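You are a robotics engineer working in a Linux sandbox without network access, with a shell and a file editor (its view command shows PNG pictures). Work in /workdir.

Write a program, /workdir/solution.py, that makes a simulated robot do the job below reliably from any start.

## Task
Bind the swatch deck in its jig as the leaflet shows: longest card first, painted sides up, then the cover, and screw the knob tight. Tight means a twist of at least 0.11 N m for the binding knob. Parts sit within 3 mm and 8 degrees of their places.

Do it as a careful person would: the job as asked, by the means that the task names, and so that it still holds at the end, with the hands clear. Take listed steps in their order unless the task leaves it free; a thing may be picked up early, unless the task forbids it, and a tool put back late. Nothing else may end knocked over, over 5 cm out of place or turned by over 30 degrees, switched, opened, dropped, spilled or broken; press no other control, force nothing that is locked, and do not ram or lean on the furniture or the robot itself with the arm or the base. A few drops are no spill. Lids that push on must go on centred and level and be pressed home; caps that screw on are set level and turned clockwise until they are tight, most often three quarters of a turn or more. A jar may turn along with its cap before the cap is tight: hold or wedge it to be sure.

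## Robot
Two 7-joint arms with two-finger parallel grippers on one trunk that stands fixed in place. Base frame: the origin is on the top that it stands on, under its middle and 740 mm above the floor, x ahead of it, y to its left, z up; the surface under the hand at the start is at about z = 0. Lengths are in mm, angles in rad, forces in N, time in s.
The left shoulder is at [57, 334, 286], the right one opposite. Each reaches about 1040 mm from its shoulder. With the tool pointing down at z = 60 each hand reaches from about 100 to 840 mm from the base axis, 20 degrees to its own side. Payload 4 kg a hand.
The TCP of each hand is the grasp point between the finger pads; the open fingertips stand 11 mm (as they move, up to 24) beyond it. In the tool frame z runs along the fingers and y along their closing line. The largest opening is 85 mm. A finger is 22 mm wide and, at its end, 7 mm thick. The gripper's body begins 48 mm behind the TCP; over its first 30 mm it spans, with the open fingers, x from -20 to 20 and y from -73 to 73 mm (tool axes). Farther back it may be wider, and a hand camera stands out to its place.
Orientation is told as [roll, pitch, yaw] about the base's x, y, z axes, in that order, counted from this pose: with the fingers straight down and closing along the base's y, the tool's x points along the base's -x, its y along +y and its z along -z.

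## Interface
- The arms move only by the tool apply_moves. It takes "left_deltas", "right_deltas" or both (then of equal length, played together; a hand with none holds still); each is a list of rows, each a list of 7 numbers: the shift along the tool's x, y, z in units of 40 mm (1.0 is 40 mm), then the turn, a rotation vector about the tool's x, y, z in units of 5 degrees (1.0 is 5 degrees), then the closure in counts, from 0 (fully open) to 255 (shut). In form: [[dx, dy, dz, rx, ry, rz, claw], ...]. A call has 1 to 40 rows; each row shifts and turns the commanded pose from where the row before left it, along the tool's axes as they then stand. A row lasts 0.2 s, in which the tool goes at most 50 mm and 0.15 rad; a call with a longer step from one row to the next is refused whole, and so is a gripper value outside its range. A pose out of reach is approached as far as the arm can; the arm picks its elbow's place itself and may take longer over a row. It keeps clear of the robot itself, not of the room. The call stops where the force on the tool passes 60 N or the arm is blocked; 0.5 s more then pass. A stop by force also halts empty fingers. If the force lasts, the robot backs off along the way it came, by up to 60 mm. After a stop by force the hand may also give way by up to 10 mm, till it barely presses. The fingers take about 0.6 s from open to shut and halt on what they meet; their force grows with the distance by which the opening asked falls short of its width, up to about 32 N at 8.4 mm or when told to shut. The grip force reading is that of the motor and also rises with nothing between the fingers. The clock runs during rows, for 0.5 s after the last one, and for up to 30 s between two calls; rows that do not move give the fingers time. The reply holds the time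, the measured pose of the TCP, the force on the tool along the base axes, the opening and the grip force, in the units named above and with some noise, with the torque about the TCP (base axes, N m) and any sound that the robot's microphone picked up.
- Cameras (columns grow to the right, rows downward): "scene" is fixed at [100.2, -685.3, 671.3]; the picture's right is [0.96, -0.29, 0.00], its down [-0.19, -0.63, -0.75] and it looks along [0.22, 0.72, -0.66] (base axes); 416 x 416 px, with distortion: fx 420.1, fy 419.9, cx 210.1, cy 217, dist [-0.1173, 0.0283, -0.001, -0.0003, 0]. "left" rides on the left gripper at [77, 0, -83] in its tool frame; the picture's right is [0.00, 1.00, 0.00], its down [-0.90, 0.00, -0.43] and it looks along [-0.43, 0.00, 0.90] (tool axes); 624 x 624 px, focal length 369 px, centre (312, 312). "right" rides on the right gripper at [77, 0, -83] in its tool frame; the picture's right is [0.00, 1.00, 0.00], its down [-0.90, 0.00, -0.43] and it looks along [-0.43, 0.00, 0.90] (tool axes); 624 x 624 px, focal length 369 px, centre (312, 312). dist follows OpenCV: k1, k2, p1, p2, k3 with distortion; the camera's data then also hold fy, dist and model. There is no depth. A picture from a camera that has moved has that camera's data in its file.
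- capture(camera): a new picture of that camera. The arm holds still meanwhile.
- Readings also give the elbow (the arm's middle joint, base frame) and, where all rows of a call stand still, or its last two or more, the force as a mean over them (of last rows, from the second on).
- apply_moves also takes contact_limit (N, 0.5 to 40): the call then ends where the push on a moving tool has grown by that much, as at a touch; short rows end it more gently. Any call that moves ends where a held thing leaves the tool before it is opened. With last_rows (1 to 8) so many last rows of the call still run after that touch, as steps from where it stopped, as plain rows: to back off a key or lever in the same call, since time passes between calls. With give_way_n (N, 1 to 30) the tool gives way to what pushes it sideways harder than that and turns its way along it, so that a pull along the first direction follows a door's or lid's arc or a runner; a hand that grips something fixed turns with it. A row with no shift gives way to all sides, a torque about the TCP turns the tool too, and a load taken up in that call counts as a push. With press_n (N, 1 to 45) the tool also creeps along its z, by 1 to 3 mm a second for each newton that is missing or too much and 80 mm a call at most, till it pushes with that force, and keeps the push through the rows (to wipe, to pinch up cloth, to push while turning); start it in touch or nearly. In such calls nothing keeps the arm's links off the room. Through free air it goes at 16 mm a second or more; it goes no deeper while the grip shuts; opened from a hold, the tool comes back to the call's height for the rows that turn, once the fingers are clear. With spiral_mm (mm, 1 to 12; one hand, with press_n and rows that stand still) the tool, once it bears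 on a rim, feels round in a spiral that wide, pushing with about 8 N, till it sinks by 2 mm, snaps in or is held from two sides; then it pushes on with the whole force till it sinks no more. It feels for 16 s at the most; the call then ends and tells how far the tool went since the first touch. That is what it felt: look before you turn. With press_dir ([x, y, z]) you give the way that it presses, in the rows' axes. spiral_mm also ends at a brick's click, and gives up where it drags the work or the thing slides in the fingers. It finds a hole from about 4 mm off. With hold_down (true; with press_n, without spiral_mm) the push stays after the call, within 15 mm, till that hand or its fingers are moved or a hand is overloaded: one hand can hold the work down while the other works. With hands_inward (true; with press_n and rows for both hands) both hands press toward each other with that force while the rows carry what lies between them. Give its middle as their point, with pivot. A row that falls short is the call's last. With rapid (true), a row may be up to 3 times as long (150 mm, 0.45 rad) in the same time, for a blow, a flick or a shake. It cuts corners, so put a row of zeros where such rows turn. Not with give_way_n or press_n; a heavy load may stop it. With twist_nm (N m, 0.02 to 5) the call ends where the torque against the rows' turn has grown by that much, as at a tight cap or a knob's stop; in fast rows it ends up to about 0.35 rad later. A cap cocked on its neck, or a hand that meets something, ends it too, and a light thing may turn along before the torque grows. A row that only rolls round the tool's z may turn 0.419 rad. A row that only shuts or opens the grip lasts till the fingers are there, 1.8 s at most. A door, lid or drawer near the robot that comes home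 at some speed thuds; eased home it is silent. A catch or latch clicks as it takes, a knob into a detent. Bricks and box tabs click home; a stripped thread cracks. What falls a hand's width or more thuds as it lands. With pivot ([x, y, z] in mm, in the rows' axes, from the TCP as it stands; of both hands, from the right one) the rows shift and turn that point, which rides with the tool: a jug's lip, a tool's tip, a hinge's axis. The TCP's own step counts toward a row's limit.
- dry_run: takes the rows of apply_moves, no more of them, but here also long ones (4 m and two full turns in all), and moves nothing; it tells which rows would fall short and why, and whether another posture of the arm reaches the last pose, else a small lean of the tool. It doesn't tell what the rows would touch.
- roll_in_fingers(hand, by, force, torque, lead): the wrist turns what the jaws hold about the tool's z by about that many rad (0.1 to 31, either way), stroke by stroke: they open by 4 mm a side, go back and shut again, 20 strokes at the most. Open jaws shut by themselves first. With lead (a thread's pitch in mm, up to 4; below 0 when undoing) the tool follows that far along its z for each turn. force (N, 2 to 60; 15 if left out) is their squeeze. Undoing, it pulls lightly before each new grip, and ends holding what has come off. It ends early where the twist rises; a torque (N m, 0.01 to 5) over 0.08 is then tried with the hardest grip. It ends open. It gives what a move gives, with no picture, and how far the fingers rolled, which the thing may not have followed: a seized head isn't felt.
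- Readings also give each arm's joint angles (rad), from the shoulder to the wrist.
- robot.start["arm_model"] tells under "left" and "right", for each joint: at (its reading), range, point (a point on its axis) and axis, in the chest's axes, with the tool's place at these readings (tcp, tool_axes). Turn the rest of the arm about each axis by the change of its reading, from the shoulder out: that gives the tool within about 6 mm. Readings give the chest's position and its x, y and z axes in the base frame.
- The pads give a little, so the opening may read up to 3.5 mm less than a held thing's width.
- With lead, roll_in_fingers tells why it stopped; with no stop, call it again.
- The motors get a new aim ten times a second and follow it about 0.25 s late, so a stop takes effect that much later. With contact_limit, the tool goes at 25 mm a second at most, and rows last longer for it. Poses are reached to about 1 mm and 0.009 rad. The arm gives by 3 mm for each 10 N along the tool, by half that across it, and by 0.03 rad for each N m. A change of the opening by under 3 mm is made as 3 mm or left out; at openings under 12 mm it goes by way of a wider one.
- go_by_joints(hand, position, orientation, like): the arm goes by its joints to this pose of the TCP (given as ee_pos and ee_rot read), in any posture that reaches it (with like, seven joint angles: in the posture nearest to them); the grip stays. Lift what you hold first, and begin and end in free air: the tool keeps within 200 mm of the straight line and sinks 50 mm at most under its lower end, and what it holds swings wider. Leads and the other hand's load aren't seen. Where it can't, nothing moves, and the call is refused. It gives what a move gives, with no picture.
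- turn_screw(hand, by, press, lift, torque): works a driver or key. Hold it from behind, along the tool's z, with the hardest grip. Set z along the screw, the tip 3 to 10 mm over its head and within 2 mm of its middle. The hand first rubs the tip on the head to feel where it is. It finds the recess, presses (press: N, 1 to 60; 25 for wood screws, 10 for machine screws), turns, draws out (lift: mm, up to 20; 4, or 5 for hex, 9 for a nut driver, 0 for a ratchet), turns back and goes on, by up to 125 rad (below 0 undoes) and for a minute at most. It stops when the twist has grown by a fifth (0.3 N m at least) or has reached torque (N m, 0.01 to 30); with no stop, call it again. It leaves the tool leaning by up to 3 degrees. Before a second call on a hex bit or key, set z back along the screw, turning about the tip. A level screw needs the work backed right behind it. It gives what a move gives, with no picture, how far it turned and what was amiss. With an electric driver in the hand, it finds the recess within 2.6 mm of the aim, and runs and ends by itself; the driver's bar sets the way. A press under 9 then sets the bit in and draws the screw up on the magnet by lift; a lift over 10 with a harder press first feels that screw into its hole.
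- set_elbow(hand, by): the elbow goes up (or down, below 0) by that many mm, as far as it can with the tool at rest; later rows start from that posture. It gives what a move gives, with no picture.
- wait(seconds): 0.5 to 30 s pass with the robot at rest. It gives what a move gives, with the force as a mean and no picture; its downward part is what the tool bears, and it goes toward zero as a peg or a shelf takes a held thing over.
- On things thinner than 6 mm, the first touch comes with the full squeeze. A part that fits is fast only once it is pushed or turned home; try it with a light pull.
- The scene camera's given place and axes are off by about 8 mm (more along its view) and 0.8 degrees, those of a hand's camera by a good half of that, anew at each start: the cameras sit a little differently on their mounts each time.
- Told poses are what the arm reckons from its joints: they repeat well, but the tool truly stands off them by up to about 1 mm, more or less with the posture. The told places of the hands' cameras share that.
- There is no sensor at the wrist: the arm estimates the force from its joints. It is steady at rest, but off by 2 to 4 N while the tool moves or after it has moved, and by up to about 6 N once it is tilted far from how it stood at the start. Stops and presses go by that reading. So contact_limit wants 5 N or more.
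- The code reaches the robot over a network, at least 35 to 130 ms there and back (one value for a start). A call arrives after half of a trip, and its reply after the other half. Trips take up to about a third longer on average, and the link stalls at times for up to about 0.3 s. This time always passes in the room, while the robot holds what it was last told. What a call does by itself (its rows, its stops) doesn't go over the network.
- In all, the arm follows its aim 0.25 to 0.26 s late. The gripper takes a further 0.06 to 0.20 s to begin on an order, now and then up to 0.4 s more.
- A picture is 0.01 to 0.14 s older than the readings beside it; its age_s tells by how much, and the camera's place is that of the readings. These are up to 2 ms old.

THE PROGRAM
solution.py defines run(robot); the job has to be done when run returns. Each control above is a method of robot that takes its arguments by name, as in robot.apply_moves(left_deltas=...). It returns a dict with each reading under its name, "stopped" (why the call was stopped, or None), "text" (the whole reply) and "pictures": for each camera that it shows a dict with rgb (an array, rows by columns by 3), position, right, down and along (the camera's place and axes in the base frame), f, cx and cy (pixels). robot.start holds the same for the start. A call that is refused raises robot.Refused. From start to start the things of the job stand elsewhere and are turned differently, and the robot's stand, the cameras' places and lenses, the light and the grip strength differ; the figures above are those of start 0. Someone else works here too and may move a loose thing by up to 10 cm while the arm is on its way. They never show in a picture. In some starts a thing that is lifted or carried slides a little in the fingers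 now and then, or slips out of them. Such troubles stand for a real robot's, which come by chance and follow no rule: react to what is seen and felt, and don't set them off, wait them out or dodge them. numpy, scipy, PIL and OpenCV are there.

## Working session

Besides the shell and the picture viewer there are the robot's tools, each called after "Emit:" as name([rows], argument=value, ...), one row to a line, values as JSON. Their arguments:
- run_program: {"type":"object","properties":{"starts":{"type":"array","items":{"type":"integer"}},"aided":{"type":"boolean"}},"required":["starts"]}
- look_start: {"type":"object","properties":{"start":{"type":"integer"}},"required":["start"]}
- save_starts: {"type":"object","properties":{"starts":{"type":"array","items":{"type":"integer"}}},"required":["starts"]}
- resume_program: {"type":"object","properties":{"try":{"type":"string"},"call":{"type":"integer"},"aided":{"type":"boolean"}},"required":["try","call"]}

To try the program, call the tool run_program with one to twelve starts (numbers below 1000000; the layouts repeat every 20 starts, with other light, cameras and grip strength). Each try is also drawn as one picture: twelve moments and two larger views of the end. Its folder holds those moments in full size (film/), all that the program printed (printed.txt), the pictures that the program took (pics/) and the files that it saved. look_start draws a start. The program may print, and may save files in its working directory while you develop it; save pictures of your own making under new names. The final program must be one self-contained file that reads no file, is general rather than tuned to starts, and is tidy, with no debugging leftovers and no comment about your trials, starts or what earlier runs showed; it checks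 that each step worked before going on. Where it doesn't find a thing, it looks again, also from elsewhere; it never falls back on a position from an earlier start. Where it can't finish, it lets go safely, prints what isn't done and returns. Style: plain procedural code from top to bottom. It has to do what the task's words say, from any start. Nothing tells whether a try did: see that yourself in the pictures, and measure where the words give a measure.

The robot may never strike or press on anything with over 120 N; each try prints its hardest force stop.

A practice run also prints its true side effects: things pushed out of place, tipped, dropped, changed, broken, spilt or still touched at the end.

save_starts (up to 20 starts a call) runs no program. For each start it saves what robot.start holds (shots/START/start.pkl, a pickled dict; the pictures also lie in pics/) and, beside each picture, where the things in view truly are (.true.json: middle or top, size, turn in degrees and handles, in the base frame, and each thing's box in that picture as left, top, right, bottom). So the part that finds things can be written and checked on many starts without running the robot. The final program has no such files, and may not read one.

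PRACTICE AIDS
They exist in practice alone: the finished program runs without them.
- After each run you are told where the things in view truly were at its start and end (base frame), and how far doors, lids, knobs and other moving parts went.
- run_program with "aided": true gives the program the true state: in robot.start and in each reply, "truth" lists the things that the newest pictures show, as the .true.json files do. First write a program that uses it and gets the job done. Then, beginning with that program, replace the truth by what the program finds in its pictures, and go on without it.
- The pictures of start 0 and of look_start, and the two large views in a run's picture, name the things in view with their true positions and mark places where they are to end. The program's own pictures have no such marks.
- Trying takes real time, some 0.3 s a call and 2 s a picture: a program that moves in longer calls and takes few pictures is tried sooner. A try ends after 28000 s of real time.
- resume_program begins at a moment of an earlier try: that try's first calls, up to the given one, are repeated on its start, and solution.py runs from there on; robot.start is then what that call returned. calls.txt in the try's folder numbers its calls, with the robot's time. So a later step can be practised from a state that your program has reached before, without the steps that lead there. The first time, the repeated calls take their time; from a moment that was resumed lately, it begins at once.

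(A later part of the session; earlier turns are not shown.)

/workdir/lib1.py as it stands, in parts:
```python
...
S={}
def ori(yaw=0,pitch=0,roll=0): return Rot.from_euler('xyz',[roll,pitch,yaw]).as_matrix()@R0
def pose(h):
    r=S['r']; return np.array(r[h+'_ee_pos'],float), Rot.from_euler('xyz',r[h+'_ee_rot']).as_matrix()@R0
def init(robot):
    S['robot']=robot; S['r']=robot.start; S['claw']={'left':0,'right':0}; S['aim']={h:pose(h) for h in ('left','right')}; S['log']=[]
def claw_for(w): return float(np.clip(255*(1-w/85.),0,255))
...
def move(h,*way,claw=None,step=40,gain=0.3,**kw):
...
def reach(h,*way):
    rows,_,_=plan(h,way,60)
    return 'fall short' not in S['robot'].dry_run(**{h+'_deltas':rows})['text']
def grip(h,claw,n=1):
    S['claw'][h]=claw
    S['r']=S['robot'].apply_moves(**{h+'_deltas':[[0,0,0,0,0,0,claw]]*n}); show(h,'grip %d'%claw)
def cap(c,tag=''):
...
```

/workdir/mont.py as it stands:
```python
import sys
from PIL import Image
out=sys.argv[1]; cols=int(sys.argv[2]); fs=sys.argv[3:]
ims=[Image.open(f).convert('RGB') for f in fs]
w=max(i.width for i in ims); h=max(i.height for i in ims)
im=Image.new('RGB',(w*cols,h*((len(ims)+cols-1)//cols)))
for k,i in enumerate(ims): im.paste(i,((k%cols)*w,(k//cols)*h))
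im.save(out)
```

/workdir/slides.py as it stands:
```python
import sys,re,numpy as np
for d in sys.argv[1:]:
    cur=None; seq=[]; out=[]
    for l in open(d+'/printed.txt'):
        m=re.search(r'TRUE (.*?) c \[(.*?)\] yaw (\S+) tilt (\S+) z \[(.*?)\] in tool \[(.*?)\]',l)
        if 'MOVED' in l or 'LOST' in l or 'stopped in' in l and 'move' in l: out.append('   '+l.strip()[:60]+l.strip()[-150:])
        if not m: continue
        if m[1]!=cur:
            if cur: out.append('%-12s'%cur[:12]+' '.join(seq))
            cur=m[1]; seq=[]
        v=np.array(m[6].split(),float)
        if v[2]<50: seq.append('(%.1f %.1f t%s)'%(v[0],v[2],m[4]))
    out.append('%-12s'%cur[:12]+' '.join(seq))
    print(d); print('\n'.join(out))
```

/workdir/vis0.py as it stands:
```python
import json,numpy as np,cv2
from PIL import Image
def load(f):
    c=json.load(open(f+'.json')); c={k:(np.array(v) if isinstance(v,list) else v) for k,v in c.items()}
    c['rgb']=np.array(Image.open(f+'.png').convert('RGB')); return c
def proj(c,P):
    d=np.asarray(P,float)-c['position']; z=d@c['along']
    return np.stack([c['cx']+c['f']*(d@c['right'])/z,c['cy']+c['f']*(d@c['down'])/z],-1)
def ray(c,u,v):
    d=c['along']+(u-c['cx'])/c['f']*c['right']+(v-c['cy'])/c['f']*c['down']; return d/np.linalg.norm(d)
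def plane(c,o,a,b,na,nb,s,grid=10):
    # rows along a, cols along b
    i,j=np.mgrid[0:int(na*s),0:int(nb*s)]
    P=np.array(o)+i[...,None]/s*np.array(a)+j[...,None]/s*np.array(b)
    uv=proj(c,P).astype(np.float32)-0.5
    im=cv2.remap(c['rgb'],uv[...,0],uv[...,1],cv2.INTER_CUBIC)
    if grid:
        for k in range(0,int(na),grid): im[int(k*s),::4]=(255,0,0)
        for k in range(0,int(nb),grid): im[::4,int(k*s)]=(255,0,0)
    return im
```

Emit:
resume_program(try="008_start14", call=250, aided=true)

```text
start 14: the program ran to its end; ended at 457 s after 77 calls; force stops 0; side effects: none; picture: runs/009_start14/film.png
truly, at the start (base frame, mm): umber swatch card middle [354.0, 27.0, 15.0], turned -90.0 degrees; sienna swatch card middle [254.0, -207.0, 15.0], turned -90.0 degrees; sap swatch card middle [362.0, -339.0, 15.0], turned -90.0 degrees; leaf swatch card middle [366.0, 159.0, 15.0], turned -90.0 degrees; viridian swatch card middle [370.0, -141.0, 15.0], turned -90.0 degrees; cerulean swatch card middle [374.0, -273.0, 15.0], turned -90.0 degrees; ultramarine swatch card middle [234.0, 93.0, 15.0], turned -90.0 degrees; violet swatch card middle [382.0, 93.0, 15.0], turned -90.0 degrees; rose swatch card middle [226.0, -273.0, 15.0], turned -90.0 degrees; alizarin swatch card middle [222.0, -141.0, 15.0], turned -90.0 degrees; burnt orange swatch card middle [218.0, 159.0, 15.0], turned -90.0 degrees; gold swatch card middle [214.0, -339.0, 15.0], turned -90.0 degrees; lemon swatch card middle [402.0, -207.0, 15.0], turned -90.0 degrees; deck cover middle [207.0, 27.0, 16.0], turned -90.0 degrees; binding knob middle [418.0, -27.0, 15.0], turned 36.0 degrees; blue t-shirt middle [283.0, 325.0, 24.0], its own corners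 (two of the hem, then the upper outer ends) [[291.0, 295.0, 1.0], [303.0, 317.0, 1.0], [260.0, 374.0, 1.0], [364.0, 309.0, 7.0]], the middle of its top edge [223.0, 324.0, 10.0], 23% lying open
truly, at the end (base frame, mm): umber swatch card middle [291.0, -94.0, 27.0], turned -106.0 degrees; sienna swatch card middle [294.0, -95.0, 29.0], turned -106.0 degrees; sap swatch card middle [299.0, -96.0, 31.0], turned -106.0 degrees; leaf swatch card middle [303.0, -96.0, 33.0], turned -107.0 degrees; viridian swatch card middle [306.0, -97.0, 36.0], turned -108.0 degrees; cerulean swatch card middle [311.0, -98.0, 38.0], turned -109.0 degrees; ultramarine swatch card middle [314.0, -99.0, 40.0], turned -110.0 degrees; violet swatch card middle [318.0, -100.0, 42.0], turned -111.0 degrees; rose swatch card middle [322.0, -101.0, 44.0], turned -112.0 degrees; alizarin swatch card middle [326.0, -102.0, 46.0], turned -112.0 degrees; burnt orange swatch card middle [330.0, -103.0, 48.0], turned -114.0 degrees; gold swatch card middle [334.0, -104.0, 50.0], turned -118.0 degrees; lemon swatch card middle [338.0, -105.0, 52.0], turned -120.0 degrees; deck cover middle [343.0, -108.0, 54.0], turned -121.0 degrees; binding knob middle [359.0, -120.0, 63.0], turned -4.0 degrees; deck back middle [286.0, -96.0, 41.0], turned -105.0 degrees
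-120.0), ('umber ', [291.0, -89.0, 27.0], -107.0), ('deck b', [287.0, -92.0, 41.0], -106.0)] 
yaw -46.6 Tz 0.02 Fz -2.5 [('bindin', [359.0, -118.0, 63.0], -3.0), ('deck c', [343.0, -106.0, 54.0], -121.0), ('umber ', [291.0, -91.0, 27.0], -107.0), ('deck b', [286.0, -93.0, 41.0], -106.0)] 
yaw -47.0 Tz 0.02 Fz -1.9 [('bindin', [359.0, -119.0, 63.0], -3.0), ('deck c', [343.0, -107.0, 54.0], -121.0), ('umber ', [291.0, -92.0, 27.0], -107.0), ('deck b', [286.0, -94.0, 41.0], -106.0)] 
yaw -47.4 Tz -0.02 Fz -2.6 [('bindin', [359.0, -120.0, 63.0], -4.0), ('deck c', [343.0, -107.0, 54.0], -121.0), ('umber ', [291.0, -92.0, 27.0], -107.0), ('deck b', [286.0, -95.0, 41.0], -106.0)] 
yaw -47.9 Tz 0.0 Fz -3.1 [('bindin', [359.0, -121.0, 63.0], -4.0), ('deck c', [342.0, -108.0, 55.0], -121.0), ('umber ', [291.0, -93.0, 27.0], -107.0), ('deck b', [286.0, -95.0, 41.0], -106.0)] 
grip 150 t 456.8 [358.3, -123.6, 85.7] [0.11, 0.101, -0.834] F [1.9, 3.5, -1.9] T [-0.46, 0.26, 0.0] w 35.6 0.1 None []
 .........................................................................................................................................................................................................................................................................................................................................................................................................................................................................................................................................................................................................................................................................................................................................................................................................................................................................................................................................................................................................................................................................................................................................................................................................................................................................................................................................................................................................................................................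...................................................................................................
```

```bash
cd /workdir; cut -c1-260 runs/009_start14/printed.txt | sed 's/[.]0,/,/g; s/[.]0\]/]/g' | awk 'NR<4 || (NR>14 && NR<45) || NR%4==0' | head -50
```

```text
grip 255 t 392.8 [374.8, -57.4, 81.7] [-0.002, -0.002, 0.007] F [3.3, 1.7, -1.2] T [-0.38, 0.43, 0.02] w 21.6 24.4 None []
yaw 0.4 Tz 0.02 Fz -1.2 [('bindin', [375, -58, 59], 40.0), ('deck c', [354, -57, 49], -92.0), ('umber ', [302, -55, 23], -92.0), ('deck b', [298, -55, 37], -92.0)] 
yaw -3.3 Tz 0.05 Fz -0.9 [('bindin', [375, -58, 59], 36.0), ('deck c', [354, -57, 49], -92.0), ('umber ', [302, -55, 23], -92.0), ('deck b', [298, -54, 37], -92.0)] 
yaw -7.3 Tz 0.02 Fz -1.3 [('bindin', [375, -57, 59], 32.0), ('deck c', [354, -57, 49], -92.0), ('umber ', [302, -55, 23], -92.0), ('deck b', [298, -54, 37], -92.0)] 
yaw -23.3 Tz 0.12 Fz 0.6 [('bindin', [375, -57, 59], 17.0), ('deck c', [355, -56, 49], -92.0), ('umber ', [302, -55, 23], -92.0), ('deck b', [298, -55, 37], -92.0)] 
yaw -26.1 Tz 0.01 Fz -1.6 [('bindin', [375, -59, 60], 15.0), ('deck c', [354, -57, 50], -91.0), ('umber ', [301, -57, 23], -91.0), ('deck b', [298, -57, 38], -91.0)] 
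yaw -26.8 Tz 0.09 Fz -1.9 [('bindin', [374, -60, 61], 15.0), ('deck c', [354, -58, 51], -92.0), ('umber ', [301, -57, 24], -91.0), ('deck b', [297, -58, 38], -91.0)] 
yaw -27.5 Tz 0.07 Fz 0.1 [('bindin', [374, -61, 61], 15.0), ('deck c', [354, -59, 51], -93.0), ('umber ', [301, -57, 24], -91.0), ('deck b', [297, -58, 38], -91.0)] 
yaw -27.9 Tz 0.05 Fz -2.3 [('bindin', [374, -63, 61], 15.0), ('deck c', [353, -60, 51], -94.0), ('umber ', [300, -58, 25], -92.0), ('deck b', [297, -59, 39], -92.0)] 
yaw -27.8 Tz 0.07 Fz -1.1 [('bindin', [373, -63, 61], 15.0), ('deck c', [353, -60, 51], -94.0), ('umber ', [300, -59, 25], -92.0), ('deck b', [297, -60, 39], -92.0)] 
yaw -28.4 Tz 0.08 Fz -1.0 [('bindin', [373, -64, 61], 14.0), ('deck c', [353, -61, 51], -95.0), ('umber ', [300, -59, 25], -92.0), ('deck b', [296, -60, 39], -92.0)] 
yaw -28.8 Tz 0.05 Fz -0.4 [('bindin', [373, -65, 61], 14.0), ('deck c', [353, -62, 51], -95.0), ('umber ', [300, -60, 25], -92.0), ('deck b', [296, -61, 39], -92.0)] 
yaw -28.7 Tz 0.02 Fz -0.9 [('bindin', [373, -66, 61], 14.0), ('deck c', [353, -62, 52], -96.0), ('umber ', [300, -60, 25], -92.0), ('deck b', [296, -62, 39], -92.0)] 
yaw -29.4 Tz 0.02 Fz -1.0 [('bindin', [372, -67, 62], 13.0), ('deck c', [352, -63, 52], -96.0), ('umber ', [299, -61, 25], -92.0), ('deck b', [295, -63, 39], -92.0)] 
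yaw -29.7 Tz 0.04 Fz -0.6 [('bindin', [372, -68, 62], 13.0), ('deck c', [352, -64, 52], -97.0), ('umber ', [299, -62, 25], -92.0), ('deck b', [295, -64, 39], -92.0)] 
yaw -29.6 Tz 0.07 Fz -0.2 [('bindin', [372, -70, 62], 13.0), ('deck c', [352, -66, 52], -97.0), ('umber ', [299, -63, 25], -93.0), ('deck b', [295, -65, 39], -92.0)] 
yaw -30.3 Tz 0.09 Fz 0.7 [('bindin', [372, -70, 61], 13.0), ('deck c', [352, -66, 52], -98.0), ('umber ', [299, -63, 25], -93.0), ('deck b', [295, -65, 39], -92.0)] 
yaw -30.7 Tz 0.07 Fz -1.0 [('bindin', [371, -72, 62], 12.0), ('deck c', [351, -67, 52], -98.0), ('umber ', [298, -64, 25], -93.0), ('deck b', [294, -66, 39], -93.0)] 
yaw -31.1 Tz 0.09 Fz -0.3 [('bindin', [371, -72, 62], 12.0), ('deck c', [351, -67, 52], -99.0), ('umber ', [298, -64, 25], -93.0), ('deck b', [294, -66, 39], -93.0)] 
yaw -31.5 Tz 0.06 Fz -1.6 [('bindin', [371, -74, 62], 11.0), ('deck c', [351, -69, 52], -99.0), ('umber ', [298, -66, 25], -94.0), ('deck b', [294, -68, 39], -93.0)] 
yaw -31.4 Tz 0.08 Fz -0.5 [('bindin', [371, -74, 62], 12.0), ('deck c', [351, -69, 52], -99.0), ('umber ', [298, -66, 25], -94.0), ('deck b', [294, -68, 39], -93.0)] 
yaw -32.1 Tz 0.07 Fz 0.3 [('bindin', [370, -75, 62], 11.0), ('deck c', [351, -70, 52], -100.0), ('umber ', [298, -66, 25], -94.0), ('deck b', [294, -68, 39], -93.0)] 
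yaw -32.2 Tz 0.11 Fz 0.2 [('bindin', [370, -76, 62], 11.0), ('deck c', [351, -71, 52], -100.0), ('umber ', [297, -67, 25], -94.0), ('deck b', [294, -69, 39], -94.0)] 
yaw -32.5 Tz 0.02 Fz -2.4 [('bindin', [370, -78, 62], 11.0), ('deck c', [350, -72, 52], -101.0), ('umber ', [297, -68, 26], -94.0), ('deck b', [293, -70, 40], -94.0)] 
yaw -32.9 Tz 0.0 Fz -1.6 [('bindin', [370, -79, 62], 10.0), ('deck c', [350, -73, 52], -101.0), ('umber ', [297, -68, 26], -95.0), ('deck b', [293, -71, 40], -94.0)] 
yaw -33.4 Tz -0.01 Fz -1.8 [('bindin', [370, -79, 62], 10.0), ('deck c', [350, -73, 52], -102.0), ('umber ', [297, -69, 26], -95.0), ('deck b', [293, -71, 40], -94.0)] 
yaw -33.7 Tz -0.02 Fz -1.3 [('bindin', [369, -81, 62], 9.0), ('deck c', [350, -75, 52], -102.0), ('umber ', [296, -70, 26], -95.0), ('deck b', [293, -72, 40], -94.0)] 
yaw -34.1 Tz -0.06 Fz -2.2 [('bindin', [369, -82, 62], 9.0), ('deck c', [350, -75, 53], -103.0), ('umber ', [296, -70, 26], -96.0), ('deck b', [293, -73, 40], -95.0)] 
yaw -34.1 Tz -0.05 Fz -1.6 [('bindin', [369, -82, 62], 9.0), ('deck c', [349, -76, 53], -103.0), ('umber ', [296, -70, 26], -96.0), ('deck b', [292, -73, 40], -95.0)] 
yaw -34.5 Tz 0.0 Fz -0.4 [('bindin', [369, -83, 62], 9.0), ('deck c', [350, -76, 53], -104.0), ('umber ', [296, -70, 26], -96.0), ('deck b', [292, -73, 40], -95.0)] 
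yaw -34.9 Tz 0.01 Fz -2.2 [('bindin', [368, -84, 62], 8.0), ('deck c', [349, -77, 53], -105.0), ('umber ', [296, -71, 26], -97.0), ('deck b', [292, -73, 40], -96.0)] 
yaw -35.3 Tz -0.07 Fz -1.6 [('bindin', [368, -87, 62], 8.0), ('deck c', [350, -77, 53], -112.0), ('umber ', [297, -65, 27], -103.0), ('deck b', [293, -67, 41], -102.0)] 
yaw -35.7 Tz -0.08 Fz -1.4 [('bindin', [368, -87, 63], 7.0), ('deck c', [350, -77, 53], -113.0), ('umber ', [298, -65, 27], -104.0), ('deck b', [294, -67, 41], -103.0)] 
yaw -36.1 Tz -0.07 Fz -1.7 [('bindin', [368, -88, 63], 7.0), ('deck c', [350, -78, 53], -113.0), ('umber ', [298, -65, 27], -104.0), ('deck b', [294, -67, 41], -104.0)] 
yaw -36.1 Tz -0.08 Fz -1.6 [('bindin', [368, -88, 63], 7.0), ('deck c', [350, -79, 53], -114.0), ('umber ', [298, -65, 27], -105.0), ('deck b', [293, -67, 41], -104.0)] 
yaw -36.5 Tz -0.04 Fz -1.0 [('bindin', [367, -90, 63], 7.0), ('deck c', [350, -79, 53], -114.0), ('umber ', [297, -66, 27], -105.0), ('deck b', [293, -68, 41], -104.0)] 
yaw -38.0 Tz 0.03 Fz -2.1 [('bindin', [366, -94, 63], 5.0), ('deck c', [349, -83, 54], -115.0), ('umber ', [297, -69, 27], -105.0), ('deck b', [293, -71, 41], -105.0)] 
yaw -39.2 Tz 0.05 Fz -1.7 [('bindin', [365, -97, 63], 4.0), ('deck c', [348, -86, 54], -116.0), ('umber ', [296, -72, 27], -106.0), ('deck b', [292, -74, 41], -105.0)] 
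yaw -40.7 Tz 0.13 Fz -1.8 [('bindin', [364, -101, 63], 3.0), ('deck c', [347, -90, 54], -118.0), ('umber ', [295, -76, 27], -106.0), ('deck b', [291, -78, 41], -105.0)] 
yaw -42.2 Tz 0.15 Fz -1.2 [('bindin', [363, -105, 63], 1.0), ('deck c', [346, -93, 54], -118.0), ('umber ', [294, -79, 27], -106.0), ('deck b', [290, -81, 41], -105.0)] 
yaw -43.4 Tz 0.02 Fz -1.7 [('bindin', [362, -109, 63], 0.0), ('deck c', [345, -97, 54], -119.0), ('umber ', [293, -82, 27], -106.0), ('deck b', [289, -85, 40], -106.0)] 
yaw -44.8 Tz 0.03 Fz -3.1 [('bindin', [361, -113, 63], -1.0), ('deck c', [344, -101, 54], -119.0), ('umber ', [292, -86, 27], -106.0), ('deck b', [288, -89, 41], -106.0)] 
yaw -46.2 Tz 0.05 Fz -1.7 [('bindin', [360, -116, 63], -3.0), ('deck c', [343, -104, 54], -120.0), ('umber ', [292, -89, 27], -107.0), ('deck b', [287, -91, 41], -106.0)] 
yaw -47.4 Tz -0.02 Fz -2.6 [('bindin', [359, -120, 63], -4.0), ('deck c', [343, -107, 54], -121.0), ('umber ', [291, -92, 27], -107.0), ('deck b', [286, -95, 41], -106.0)] 
```

```bash
cd /workdir; cat lib1.py > solution.py; cat >> solution.py <<'E'
def run(robot):
    init(robot); h='right'; S['claw'][h]=150
    print(S['r']['text'])
    def tr():
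        r=S['r']; t={t['name']:t for t in r['truth']}
        print('yaw %.1f'%np.degrees(r[h+'_ee_rot'][2]),r[h+'_ee_pos'],'Tz',r[h+'_torque'][2],'Fz',r[h+'_wrist_force'][2],[(t[n]['centre'],t[n]['yaw']) for n in ('binding knob','deck back') if n in t],r['text'].split('1.0]]')[-1].strip()[:150])
    p=np.array([375.2,-57.2,81.7])
    move(h,(p,ori(1.5)),(p,ori(3.0)),(p,ori(4.2)))
    grip(h,255); tr()
    for k in range(60):
        S['r']=robot.apply_moves(right_deltas=[[0,0,0.8/90/40,0,0,0.8,255]]); tr()
    grip(h,150); print('.'*1500)
E
```

```text
(no output)
```

Emit:
resume_program(try="008_start14", call=250, aided=true)

```text
start 14: the program ran to its end; ended at 451 s after 63 calls; force stops 0; side effects: none; picture: runs/010_start14/film.png
truly, at the start (base frame, mm): umber swatch card middle [354.0, 27.0, 15.0], turned -90.0 degrees; sienna swatch card middle [254.0, -207.0, 15.0], turned -90.0 degrees; sap swatch card middle [362.0, -339.0, 15.0], turned -90.0 degrees; leaf swatch card middle [366.0, 159.0, 15.0], turned -90.0 degrees; viridian swatch card middle [370.0, -141.0, 15.0], turned -90.0 degrees; cerulean swatch card middle [374.0, -273.0, 15.0], turned -90.0 degrees; ultramarine swatch card middle [234.0, 93.0, 15.0], turned -90.0 degrees; violet swatch card middle [382.0, 93.0, 15.0], turned -90.0 degrees; rose swatch card middle [226.0, -273.0, 15.0], turned -90.0 degrees; alizarin swatch card middle [222.0, -141.0, 15.0], turned -90.0 degrees; burnt orange swatch card middle [218.0, 159.0, 15.0], turned -90.0 degrees; gold swatch card middle [214.0, -339.0, 15.0], turned -90.0 degrees; lemon swatch card middle [402.0, -207.0, 15.0], turned -90.0 degrees; deck cover middle [207.0, 27.0, 16.0], turned -90.0 degrees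; binding knob middle [418.0, -27.0, 15.0], turned 36.0 degrees; blue t-shirt middle [283.0, 325.0, 24.0], its own corners (two of the hem, then the upper outer ends) [[291.0, 295.0, 1.0], [303.0, 317.0, 1.0], [260.0, 374.0, 1.0], [364.0, 309.0, 7.0]], the middle of its top edge [223.0, 324.0, 10.0], 23% lying open
truly, at the end (base frame, mm): umber swatch card middle [301.0, -55.0, 23.0], turned -93.0 degrees; sienna swatch card middle [306.0, -55.0, 25.0], turned -93.0 degrees; sap swatch card middle [310.0, -55.0, 27.0], turned -92.0 degrees; leaf swatch card middle [314.0, -55.0, 29.0], turned -92.0 degrees; viridian swatch card middle [318.0, -55.0, 31.0], turned -93.0 degrees; cerulean swatch card middle [322.0, -55.0, 33.0], turned -93.0 degrees; ultramarine swatch card middle [325.0, -56.0, 35.0], turned -92.0 degrees; violet swatch card middle [329.0, -55.0, 37.0], turned -93.0 degrees; rose swatch card middle [333.0, -56.0, 39.0], turned -93.0 degrees; alizarin swatch card middle [338.0, -56.0, 41.0], turned -93.0 degrees; burnt orange swatch card middle [342.0, -56.0, 43.0], turned -93.0 degrees; gold swatch card middle [345.0, -56.0, 45.0], turned -92.0 degrees; lemon swatch card middle [349.0, -56.0, 47.0], turned -93.0 degrees; deck cover middle [354.0, -56.0, 49.0], turned -92.0 degrees; binding knob middle [375.0, -58.0, 59.0], turned -110.0 degrees; deck back middle [298.0, -54.0, 37.0], turned -92.0 degrees
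9.0 [375.5, -57.4, 81.4] Tz 0.04 Fz -1.3 [([375.0, -58.0, 59.0], -109.0), ([298.0, -54.0, 37.0], -92.0)] 
yaw 25.1 [375.4, -57.2, 81.5] Tz 0.14 Fz -0.8 [([375.0, -58.0, 59.0], -109.0), ([298.0, -54.0, 37.0], -92.0)] 
yaw 21.3 [375.5, -57.2, 81.5] Tz 0.12 Fz -0.2 [([375.0, -58.0, 59.0], -109.0), ([298.0, -54.0, 37.0], -92.0)] 
yaw 16.9 [375.3, -57.3, 81.5] Tz 0.1 Fz -1.4 [([375.0, -58.0, 59.0], -110.0), ([298.0, -54.0, 37.0], -92.0)] 
yaw 13.3 [375.4, -57.4, 81.5] Tz 0.16 Fz -0.2 [([375.0, -58.0, 59.0], -110.0), ([298.0, -54.0, 37.0], -93.0)] 
yaw 9.0 [375.6, -57.4, 81.5] Tz 0.17 Fz -0.8 [([375.0, -58.0, 59.0], -110.0), ([298.0, -54.0, 37.0], -93.0)] 
yaw 5.0 [374.9, -57.3, 81.5] Tz 0.08 Fz 0.6 [([375.0, -58.0, 59.0], -110.0), ([298.0, -54.0, 37.0], -92.0)] 
yaw 0.7 [374.8, -57.6, 81.5] Tz 0.05 Fz -0.4 [([375.0, -58.0, 59.0], -110.0), ([298.0, -54.0, 37.0], -92.0)] 
grip 150 t 451.4 [374.9, -57.6, 81.5] [0.004, -0.004, 0.012] F [1.7, 1.0, -0.7] T [-0.19, 0.22, 0.01] w 35.1 0.0 None []
.........................................................................................................................................................................................................................................................................................................................................................................................................................................................................................................................................................................................................................................................................................................................................................................................................................................................................................................................................................................................................................................................................................................................................................................................................................................................................................................................................................................................................................................................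...................................................................................................
```

```bash
cd /workdir; grep -E "joint angles|allow" runs/010_start14/printed.txt;  grep '^yaw' runs/010_start14/printed.txt | cut -c1-200 | sed 's/[.]0,/,/g; s/[.]0\]/]/g' | awk 'NR%4==1 || (NR>20 && NR<48)' | head -50
```

```text
yaw -119.3 [375.2, -57.6, 81.8] Tz 0.09 Fz -0.9 [([375, -58, 59], 39.0), ([298, -55, 37], -92.0)] 
yaw -135.0 [375.2, -57.7, 81.7] Tz 0.0 Fz -0.4 [([375, -58, 59], 24.0), ([298, -55, 37], -92.0)] 
yaw -151.2 [375.2, -57.7, 81.7] Tz -0.01 Fz -1.3 [([375, -58, 59], 8.0), ([298, -55, 37], -92.0)] 
yaw -167.3 [375.2, -57.7, 81.6] Tz -0.01 Fz -0.3 [([375, -58, 59], -8.0), ([298, -55, 37], -92.0)] 
yaw 176.9 [375.1, -57.7, 81.6] Tz 0.09 Fz -0.7 [([375, -58, 59], -24.0), ([298, -55, 37], -92.0)] 
yaw 160.8 [375.1, -57.6, 81.6] Tz 0.04 Fz -0.3 [([375, -58, 59], -40.0), ([298, -55, 37], -92.0)] 
yaw 156.9 [375.1, -57.6, 81.6] Tz -0.05 Fz -0.5 [([375, -58, 59], -44.0), ([298, -55, 37], -92.0)] 
yaw 153.0 [375.1, -57.6, 81.5] Tz -0.01 Fz 0.2 [([375, -58, 59], -48.0), ([298, -55, 37], -92.0)] 
yaw 148.7 [375.1, -57.6, 81.5] Tz -0.03 Fz 0.1 [([375, -58, 59], -52.0), ([298, -55, 37], -92.0)] 
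yaw 144.7 [375.2, -57.7, 81.5] Tz 0.0 Fz -0.5 [([375, -58, 59], -54.0), ([298, -55, 37], -92.0)] 
yaw 141.0 [375.2, -57.6, 81.5] Tz 0.03 Fz 0.0 [([375, -58, 59], -57.0), ([298, -55, 37], -92.0)] 
yaw 136.9 [375.2, -57.6, 81.5] Tz -0.01 Fz -1.5 [([375, -58, 59], -60.0), ([298, -55, 37], -92.0)] 
yaw 133.0 [375.2, -57.6, 81.5] Tz -0.07 Fz -0.9 [([375, -58, 59], -64.0), ([298, -55, 37], -92.0)] 
yaw 129.0 [375.2, -57.6, 81.5] Tz 0.01 Fz 0.8 [([375, -58, 59], -68.0), ([298, -55, 37], -92.0)] 
yaw 125.0 [375.2, -57.6, 81.5] Tz -0.02 Fz -0.4 [([375, -58, 59], -71.0), ([298, -55, 37], -92.0)] 
yaw 121.2 [375.2, -57.6, 81.5] Tz 0.1 Fz 0.6 [([375, -58, 59], -74.0), ([298, -55, 37], -92.0)] 
yaw 116.9 [375.2, -57.6, 81.5] Tz 0.09 Fz -0.4 [([375, -58, 59], -78.0), ([298, -55, 37], -92.0)] 
yaw 113.2 [375.2, -57.6, 81.5] Tz 0.17 Fz -1.7 [([375, -58, 59], -81.0), ([298, -55, 37], -92.0)] 
yaw 109.1 [375.2, -57.5, 81.5] Tz 0.22 Fz -0.2 [([375, -58, 59], -85.0), ([298, -55, 37], -92.0)] 
yaw 105.0 [375.2, -57.6, 81.5] Tz 0.24 Fz 0.4 [([375, -58, 59], -89.0), ([298, -55, 37], -92.0)] 
yaw 101.3 [375.2, -57.5, 81.5] Tz 0.23 Fz -0.1 [([375, -58, 59], -92.0), ([298, -55, 37], -92.0)] 
yaw 97.2 [375.2, -57.5, 81.5] Tz 0.31 Fz -1.6 [([375, -58, 59], -95.0), ([298, -55, 37], -92.0)] 
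yaw 93.3 [375.2, -57.4, 81.5] Tz 0.29 Fz -0.7 [([375, -58, 59], -98.0), ([298, -55, 37], -92.0)] 
yaw 89.4 [375.2, -57.4, 81.5] Tz 0.32 Fz 0.6 [([375, -58, 59], -102.0), ([298, -55, 37], -92.0)] 
yaw 85.4 [375.4, -57.3, 81.5] Tz 0.23 Fz -1.1 [([375, -58, 59], -105.0), ([298, -55, 37], -92.0)] 
yaw 81.3 [375.4, -57.1, 81.5] Tz 0.21 Fz -0.2 [([375, -58, 59], -107.0), ([298, -55, 37], -93.0)] 
yaw 77.2 [375.4, -57.6, 81.5] Tz 0.21 Fz -0.1 [([375, -58, 59], -107.0), ([298, -55, 37], -93.0)] 
yaw 73.0 [375.6, -56.9, 81.5] Tz 0.21 Fz -0.7 [([375, -58, 59], -107.0), ([298, -55, 37], -93.0)] 
yaw 69.0 [375.3, -57.7, 81.5] Tz 0.06 Fz -1.5 [([375, -58, 59], -107.0), ([298, -55, 37], -93.0)] 
yaw 65.0 [375.4, -57.5, 81.4] Tz 0.13 Fz -1.0 [([375, -58, 59], -107.0), ([298, -55, 37], -93.0)] 
yaw 60.9 [375.4, -57.3, 81.4] Tz 0.15 Fz -0.6 [([375, -58, 59], -107.0), ([298, -55, 37], -92.0)] 
yaw 57.2 [375.5, -57.2, 81.5] Tz 0.23 Fz -0.3 [([375, -58, 59], -107.0), ([298, -55, 37], -92.0)] 
yaw 48.9 [375.8, -57.2, 81.4] Tz 0.19 Fz -1.8 [([375, -58, 59], -108.0), ([298, -55, 37], -93.0)] 
yaw 33.0 [375.4, -57.4, 81.5] Tz 0.06 Fz -1.2 [([375, -58, 59], -109.0), ([298, -54, 37], -92.0)] 
yaw 16.9 [375.3, -57.3, 81.5] Tz 0.1 Fz -1.4 [([375, -58, 59], -110.0), ([298, -54, 37], -92.0)] 
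yaw 0.7 [374.8, -57.6, 81.5] Tz 0.05 Fz -0.4 [([375, -58, 59], -110.0), ([298, -54, 37], -92.0)] 
```

```bash
cd /workdir
python3 - <<'E'
s=open('/workdir/lib1.py').read()
s=s.replace("S={}\n","S={}\nLOGF=open('log.txt','w')\nimport builtins\ndef print(*a): builtins.print(*a,file=LOGF,flush=True)\n")
s+='''
def rel(h,t):
    p,R=pose(h)
    return 'TRUE %s c %s yaw %s tilt %s z %s in tool %s'%(t['name'],t['centre'],t['yaw'],t['tilt'],t['foot_top_z'],np.round(R.T@(np.array(t['centre'])-p),1))
def now(n): return {t['name']:t for t in S['r']['truth']}.get(n,S['T'][n])
def eye(c,R): return (np.array(c,float)-R@[77,0,-83],R)
def run(robot):
    init(robot); h='right'
    S['T']={t['name']:t for t in robot.start['truth']}
    move('left',([400,450,320],ori()))
    D=ori(0,0.44)
    move(h,eye([360,-40,380],D)); cap(h,'overview')
    T=S['T']; u=T['umber swatch card']['centre']
    post=np.array([u[0]+21,u[1]-84,56.])
    for dy in (-190,140):
        move(h,eye(post+[-20,dy,230],D)); cap(h,'survey')
    for yaw,pitch in ((0,0),(90,0),(180,0),(0,25)):
        R=ori(np.radians(yaw),np.radians(pitch))
        if yaw==0 and pitch: move(h,(post+[-40,0,110],ori(1.57)))
        move(h,(post+[-40,0,110],R)); cap(h,'calib')
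    move(h,(post+[30,0,45],ori())); cap(h,'jig')
    names=sorted([n for n in T if 'card' in n],key=lambda n:-T[n]['size'][1])+['deck cover']
    top=21
    for n in names:
        for attempt in range(2):
            t=T[n]; L=t['size'][1]; th=3 if n=='deck cover' else 2
            a=np.radians(t['yaw']+90); ax=np.array([np.cos(a),np.sin(a),0])
            hole=np.array(t['centre'])+ax*(L/2-12); hole[2]=14
            BACK=max(L/2-12,38); g=hole-ax*BACK
            for pitch in np.radians([0,12,20,28]):
                R=ori(a,pitch)
                off=-R[:,2]*23+[0,0,-6+11*np.sin(pitch)]
                if reach(h,(g+off+[0,0,60],R),(g+off,R)): break
            move(h,(S['aim'][h][0]*[1,1,0]+[0,0,100],S['aim'][h][1]),(g+off+[10,0,60],R),claw=claw_for(50))
            cap(h,'above '+n); print(rel(h,T[n]))
            if np.linalg.norm(np.array(T[n]['centre'])-t['centre'])<2: break
            print('MOVED',t,T[n])
        move(h,(g+off+[0,0,40],R),(g+off+[0,0,12],R)); move(h,(g+off,R),contact_limit=8,step=4)
        grip(h,255); print(rel(h,now(n)))
        R1=ori(0,pitch); off1=-R1[:,2]*23+[0,0,-6+11*np.sin(pitch)]
        q=post+off1-[BACK,0,0]; side=np.sign(g[1]-post[1])
        ok=move(h,(g+off+[0,0,60],R)); print(rel(h,now(n)))
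        ok=ok and move(h,(q+[BACK+10,60*side,18],R1)); cap(h,'beside '+n); print(rel(h,T[n]))
        ok=ok and move(h,(q+[0,0,18],R1),(q+[0,0,5],R1)); cap(h,'hover '+n); print(rel(h,T[n]))
        if ok:
            q[2]+=top+7-56
            move(h,(q,R1),contact_limit=8,step=4); print(rel(h,now(n)))
        if not ok or S['r'][h+'_gripper_width']<33:
            print('LOST',n); move(h,(S['aim'][h][0]+[0,0,40],R1),claw=0); cap(h,'lost '+n); print(rel(h,T[n]))
            move(h,eye(np.array(T[n]['centre'])+[30,0,200],D)); cap(h,'lost '+n); print(rel(h,T[n])); continue
        grip(h,claw_for(44))
        move(h,(q*[1,1,0]+[0,0,100],R1),(post+[20,0,50],ori())); cap(h,'placed '+n); print(rel(h,T[n]))
        top+=th
    k=np.array(T['binding knob']['centre']); k[2]=6
    d=k-post; yaw=0 if abs(d[0])>abs(d[1]) else np.pi/2
    R=ori(yaw)
    move(h,(k+[0,0,90],R),claw=claw_for(40)); cap(h,'above knob'); k=np.array(T['binding knob']['centre']); k[2]=6
    move(h,(k+[0,0,90],R),(k+[0,0,45],R)); move(h,(k+[0,0,30],R),contact_limit=8,step=4); grip(h,255); cap(h,'gripped knob'); print(rel(h,T['binding knob']))
    R=ori()
    move(h,(k+[0,0,95],S['aim'][h][1]),(post+[0,0,44],R),(post+[0,0,36],R)); cap(h,'hover knob'); print(rel(h,T['binding knob']))
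    move(h,(post+[0,0,22],R),contact_limit=6,step=2); cap(h,'on knob'); print(rel(h,T['binding knob']))
'''
open('/workdir/solution.py','w').write(s)
open('/workdir/aided1.py','w').write(s)
E
sed -i 's/printed.txt/log.txt/' slides.py
```

```text
(no output)
```

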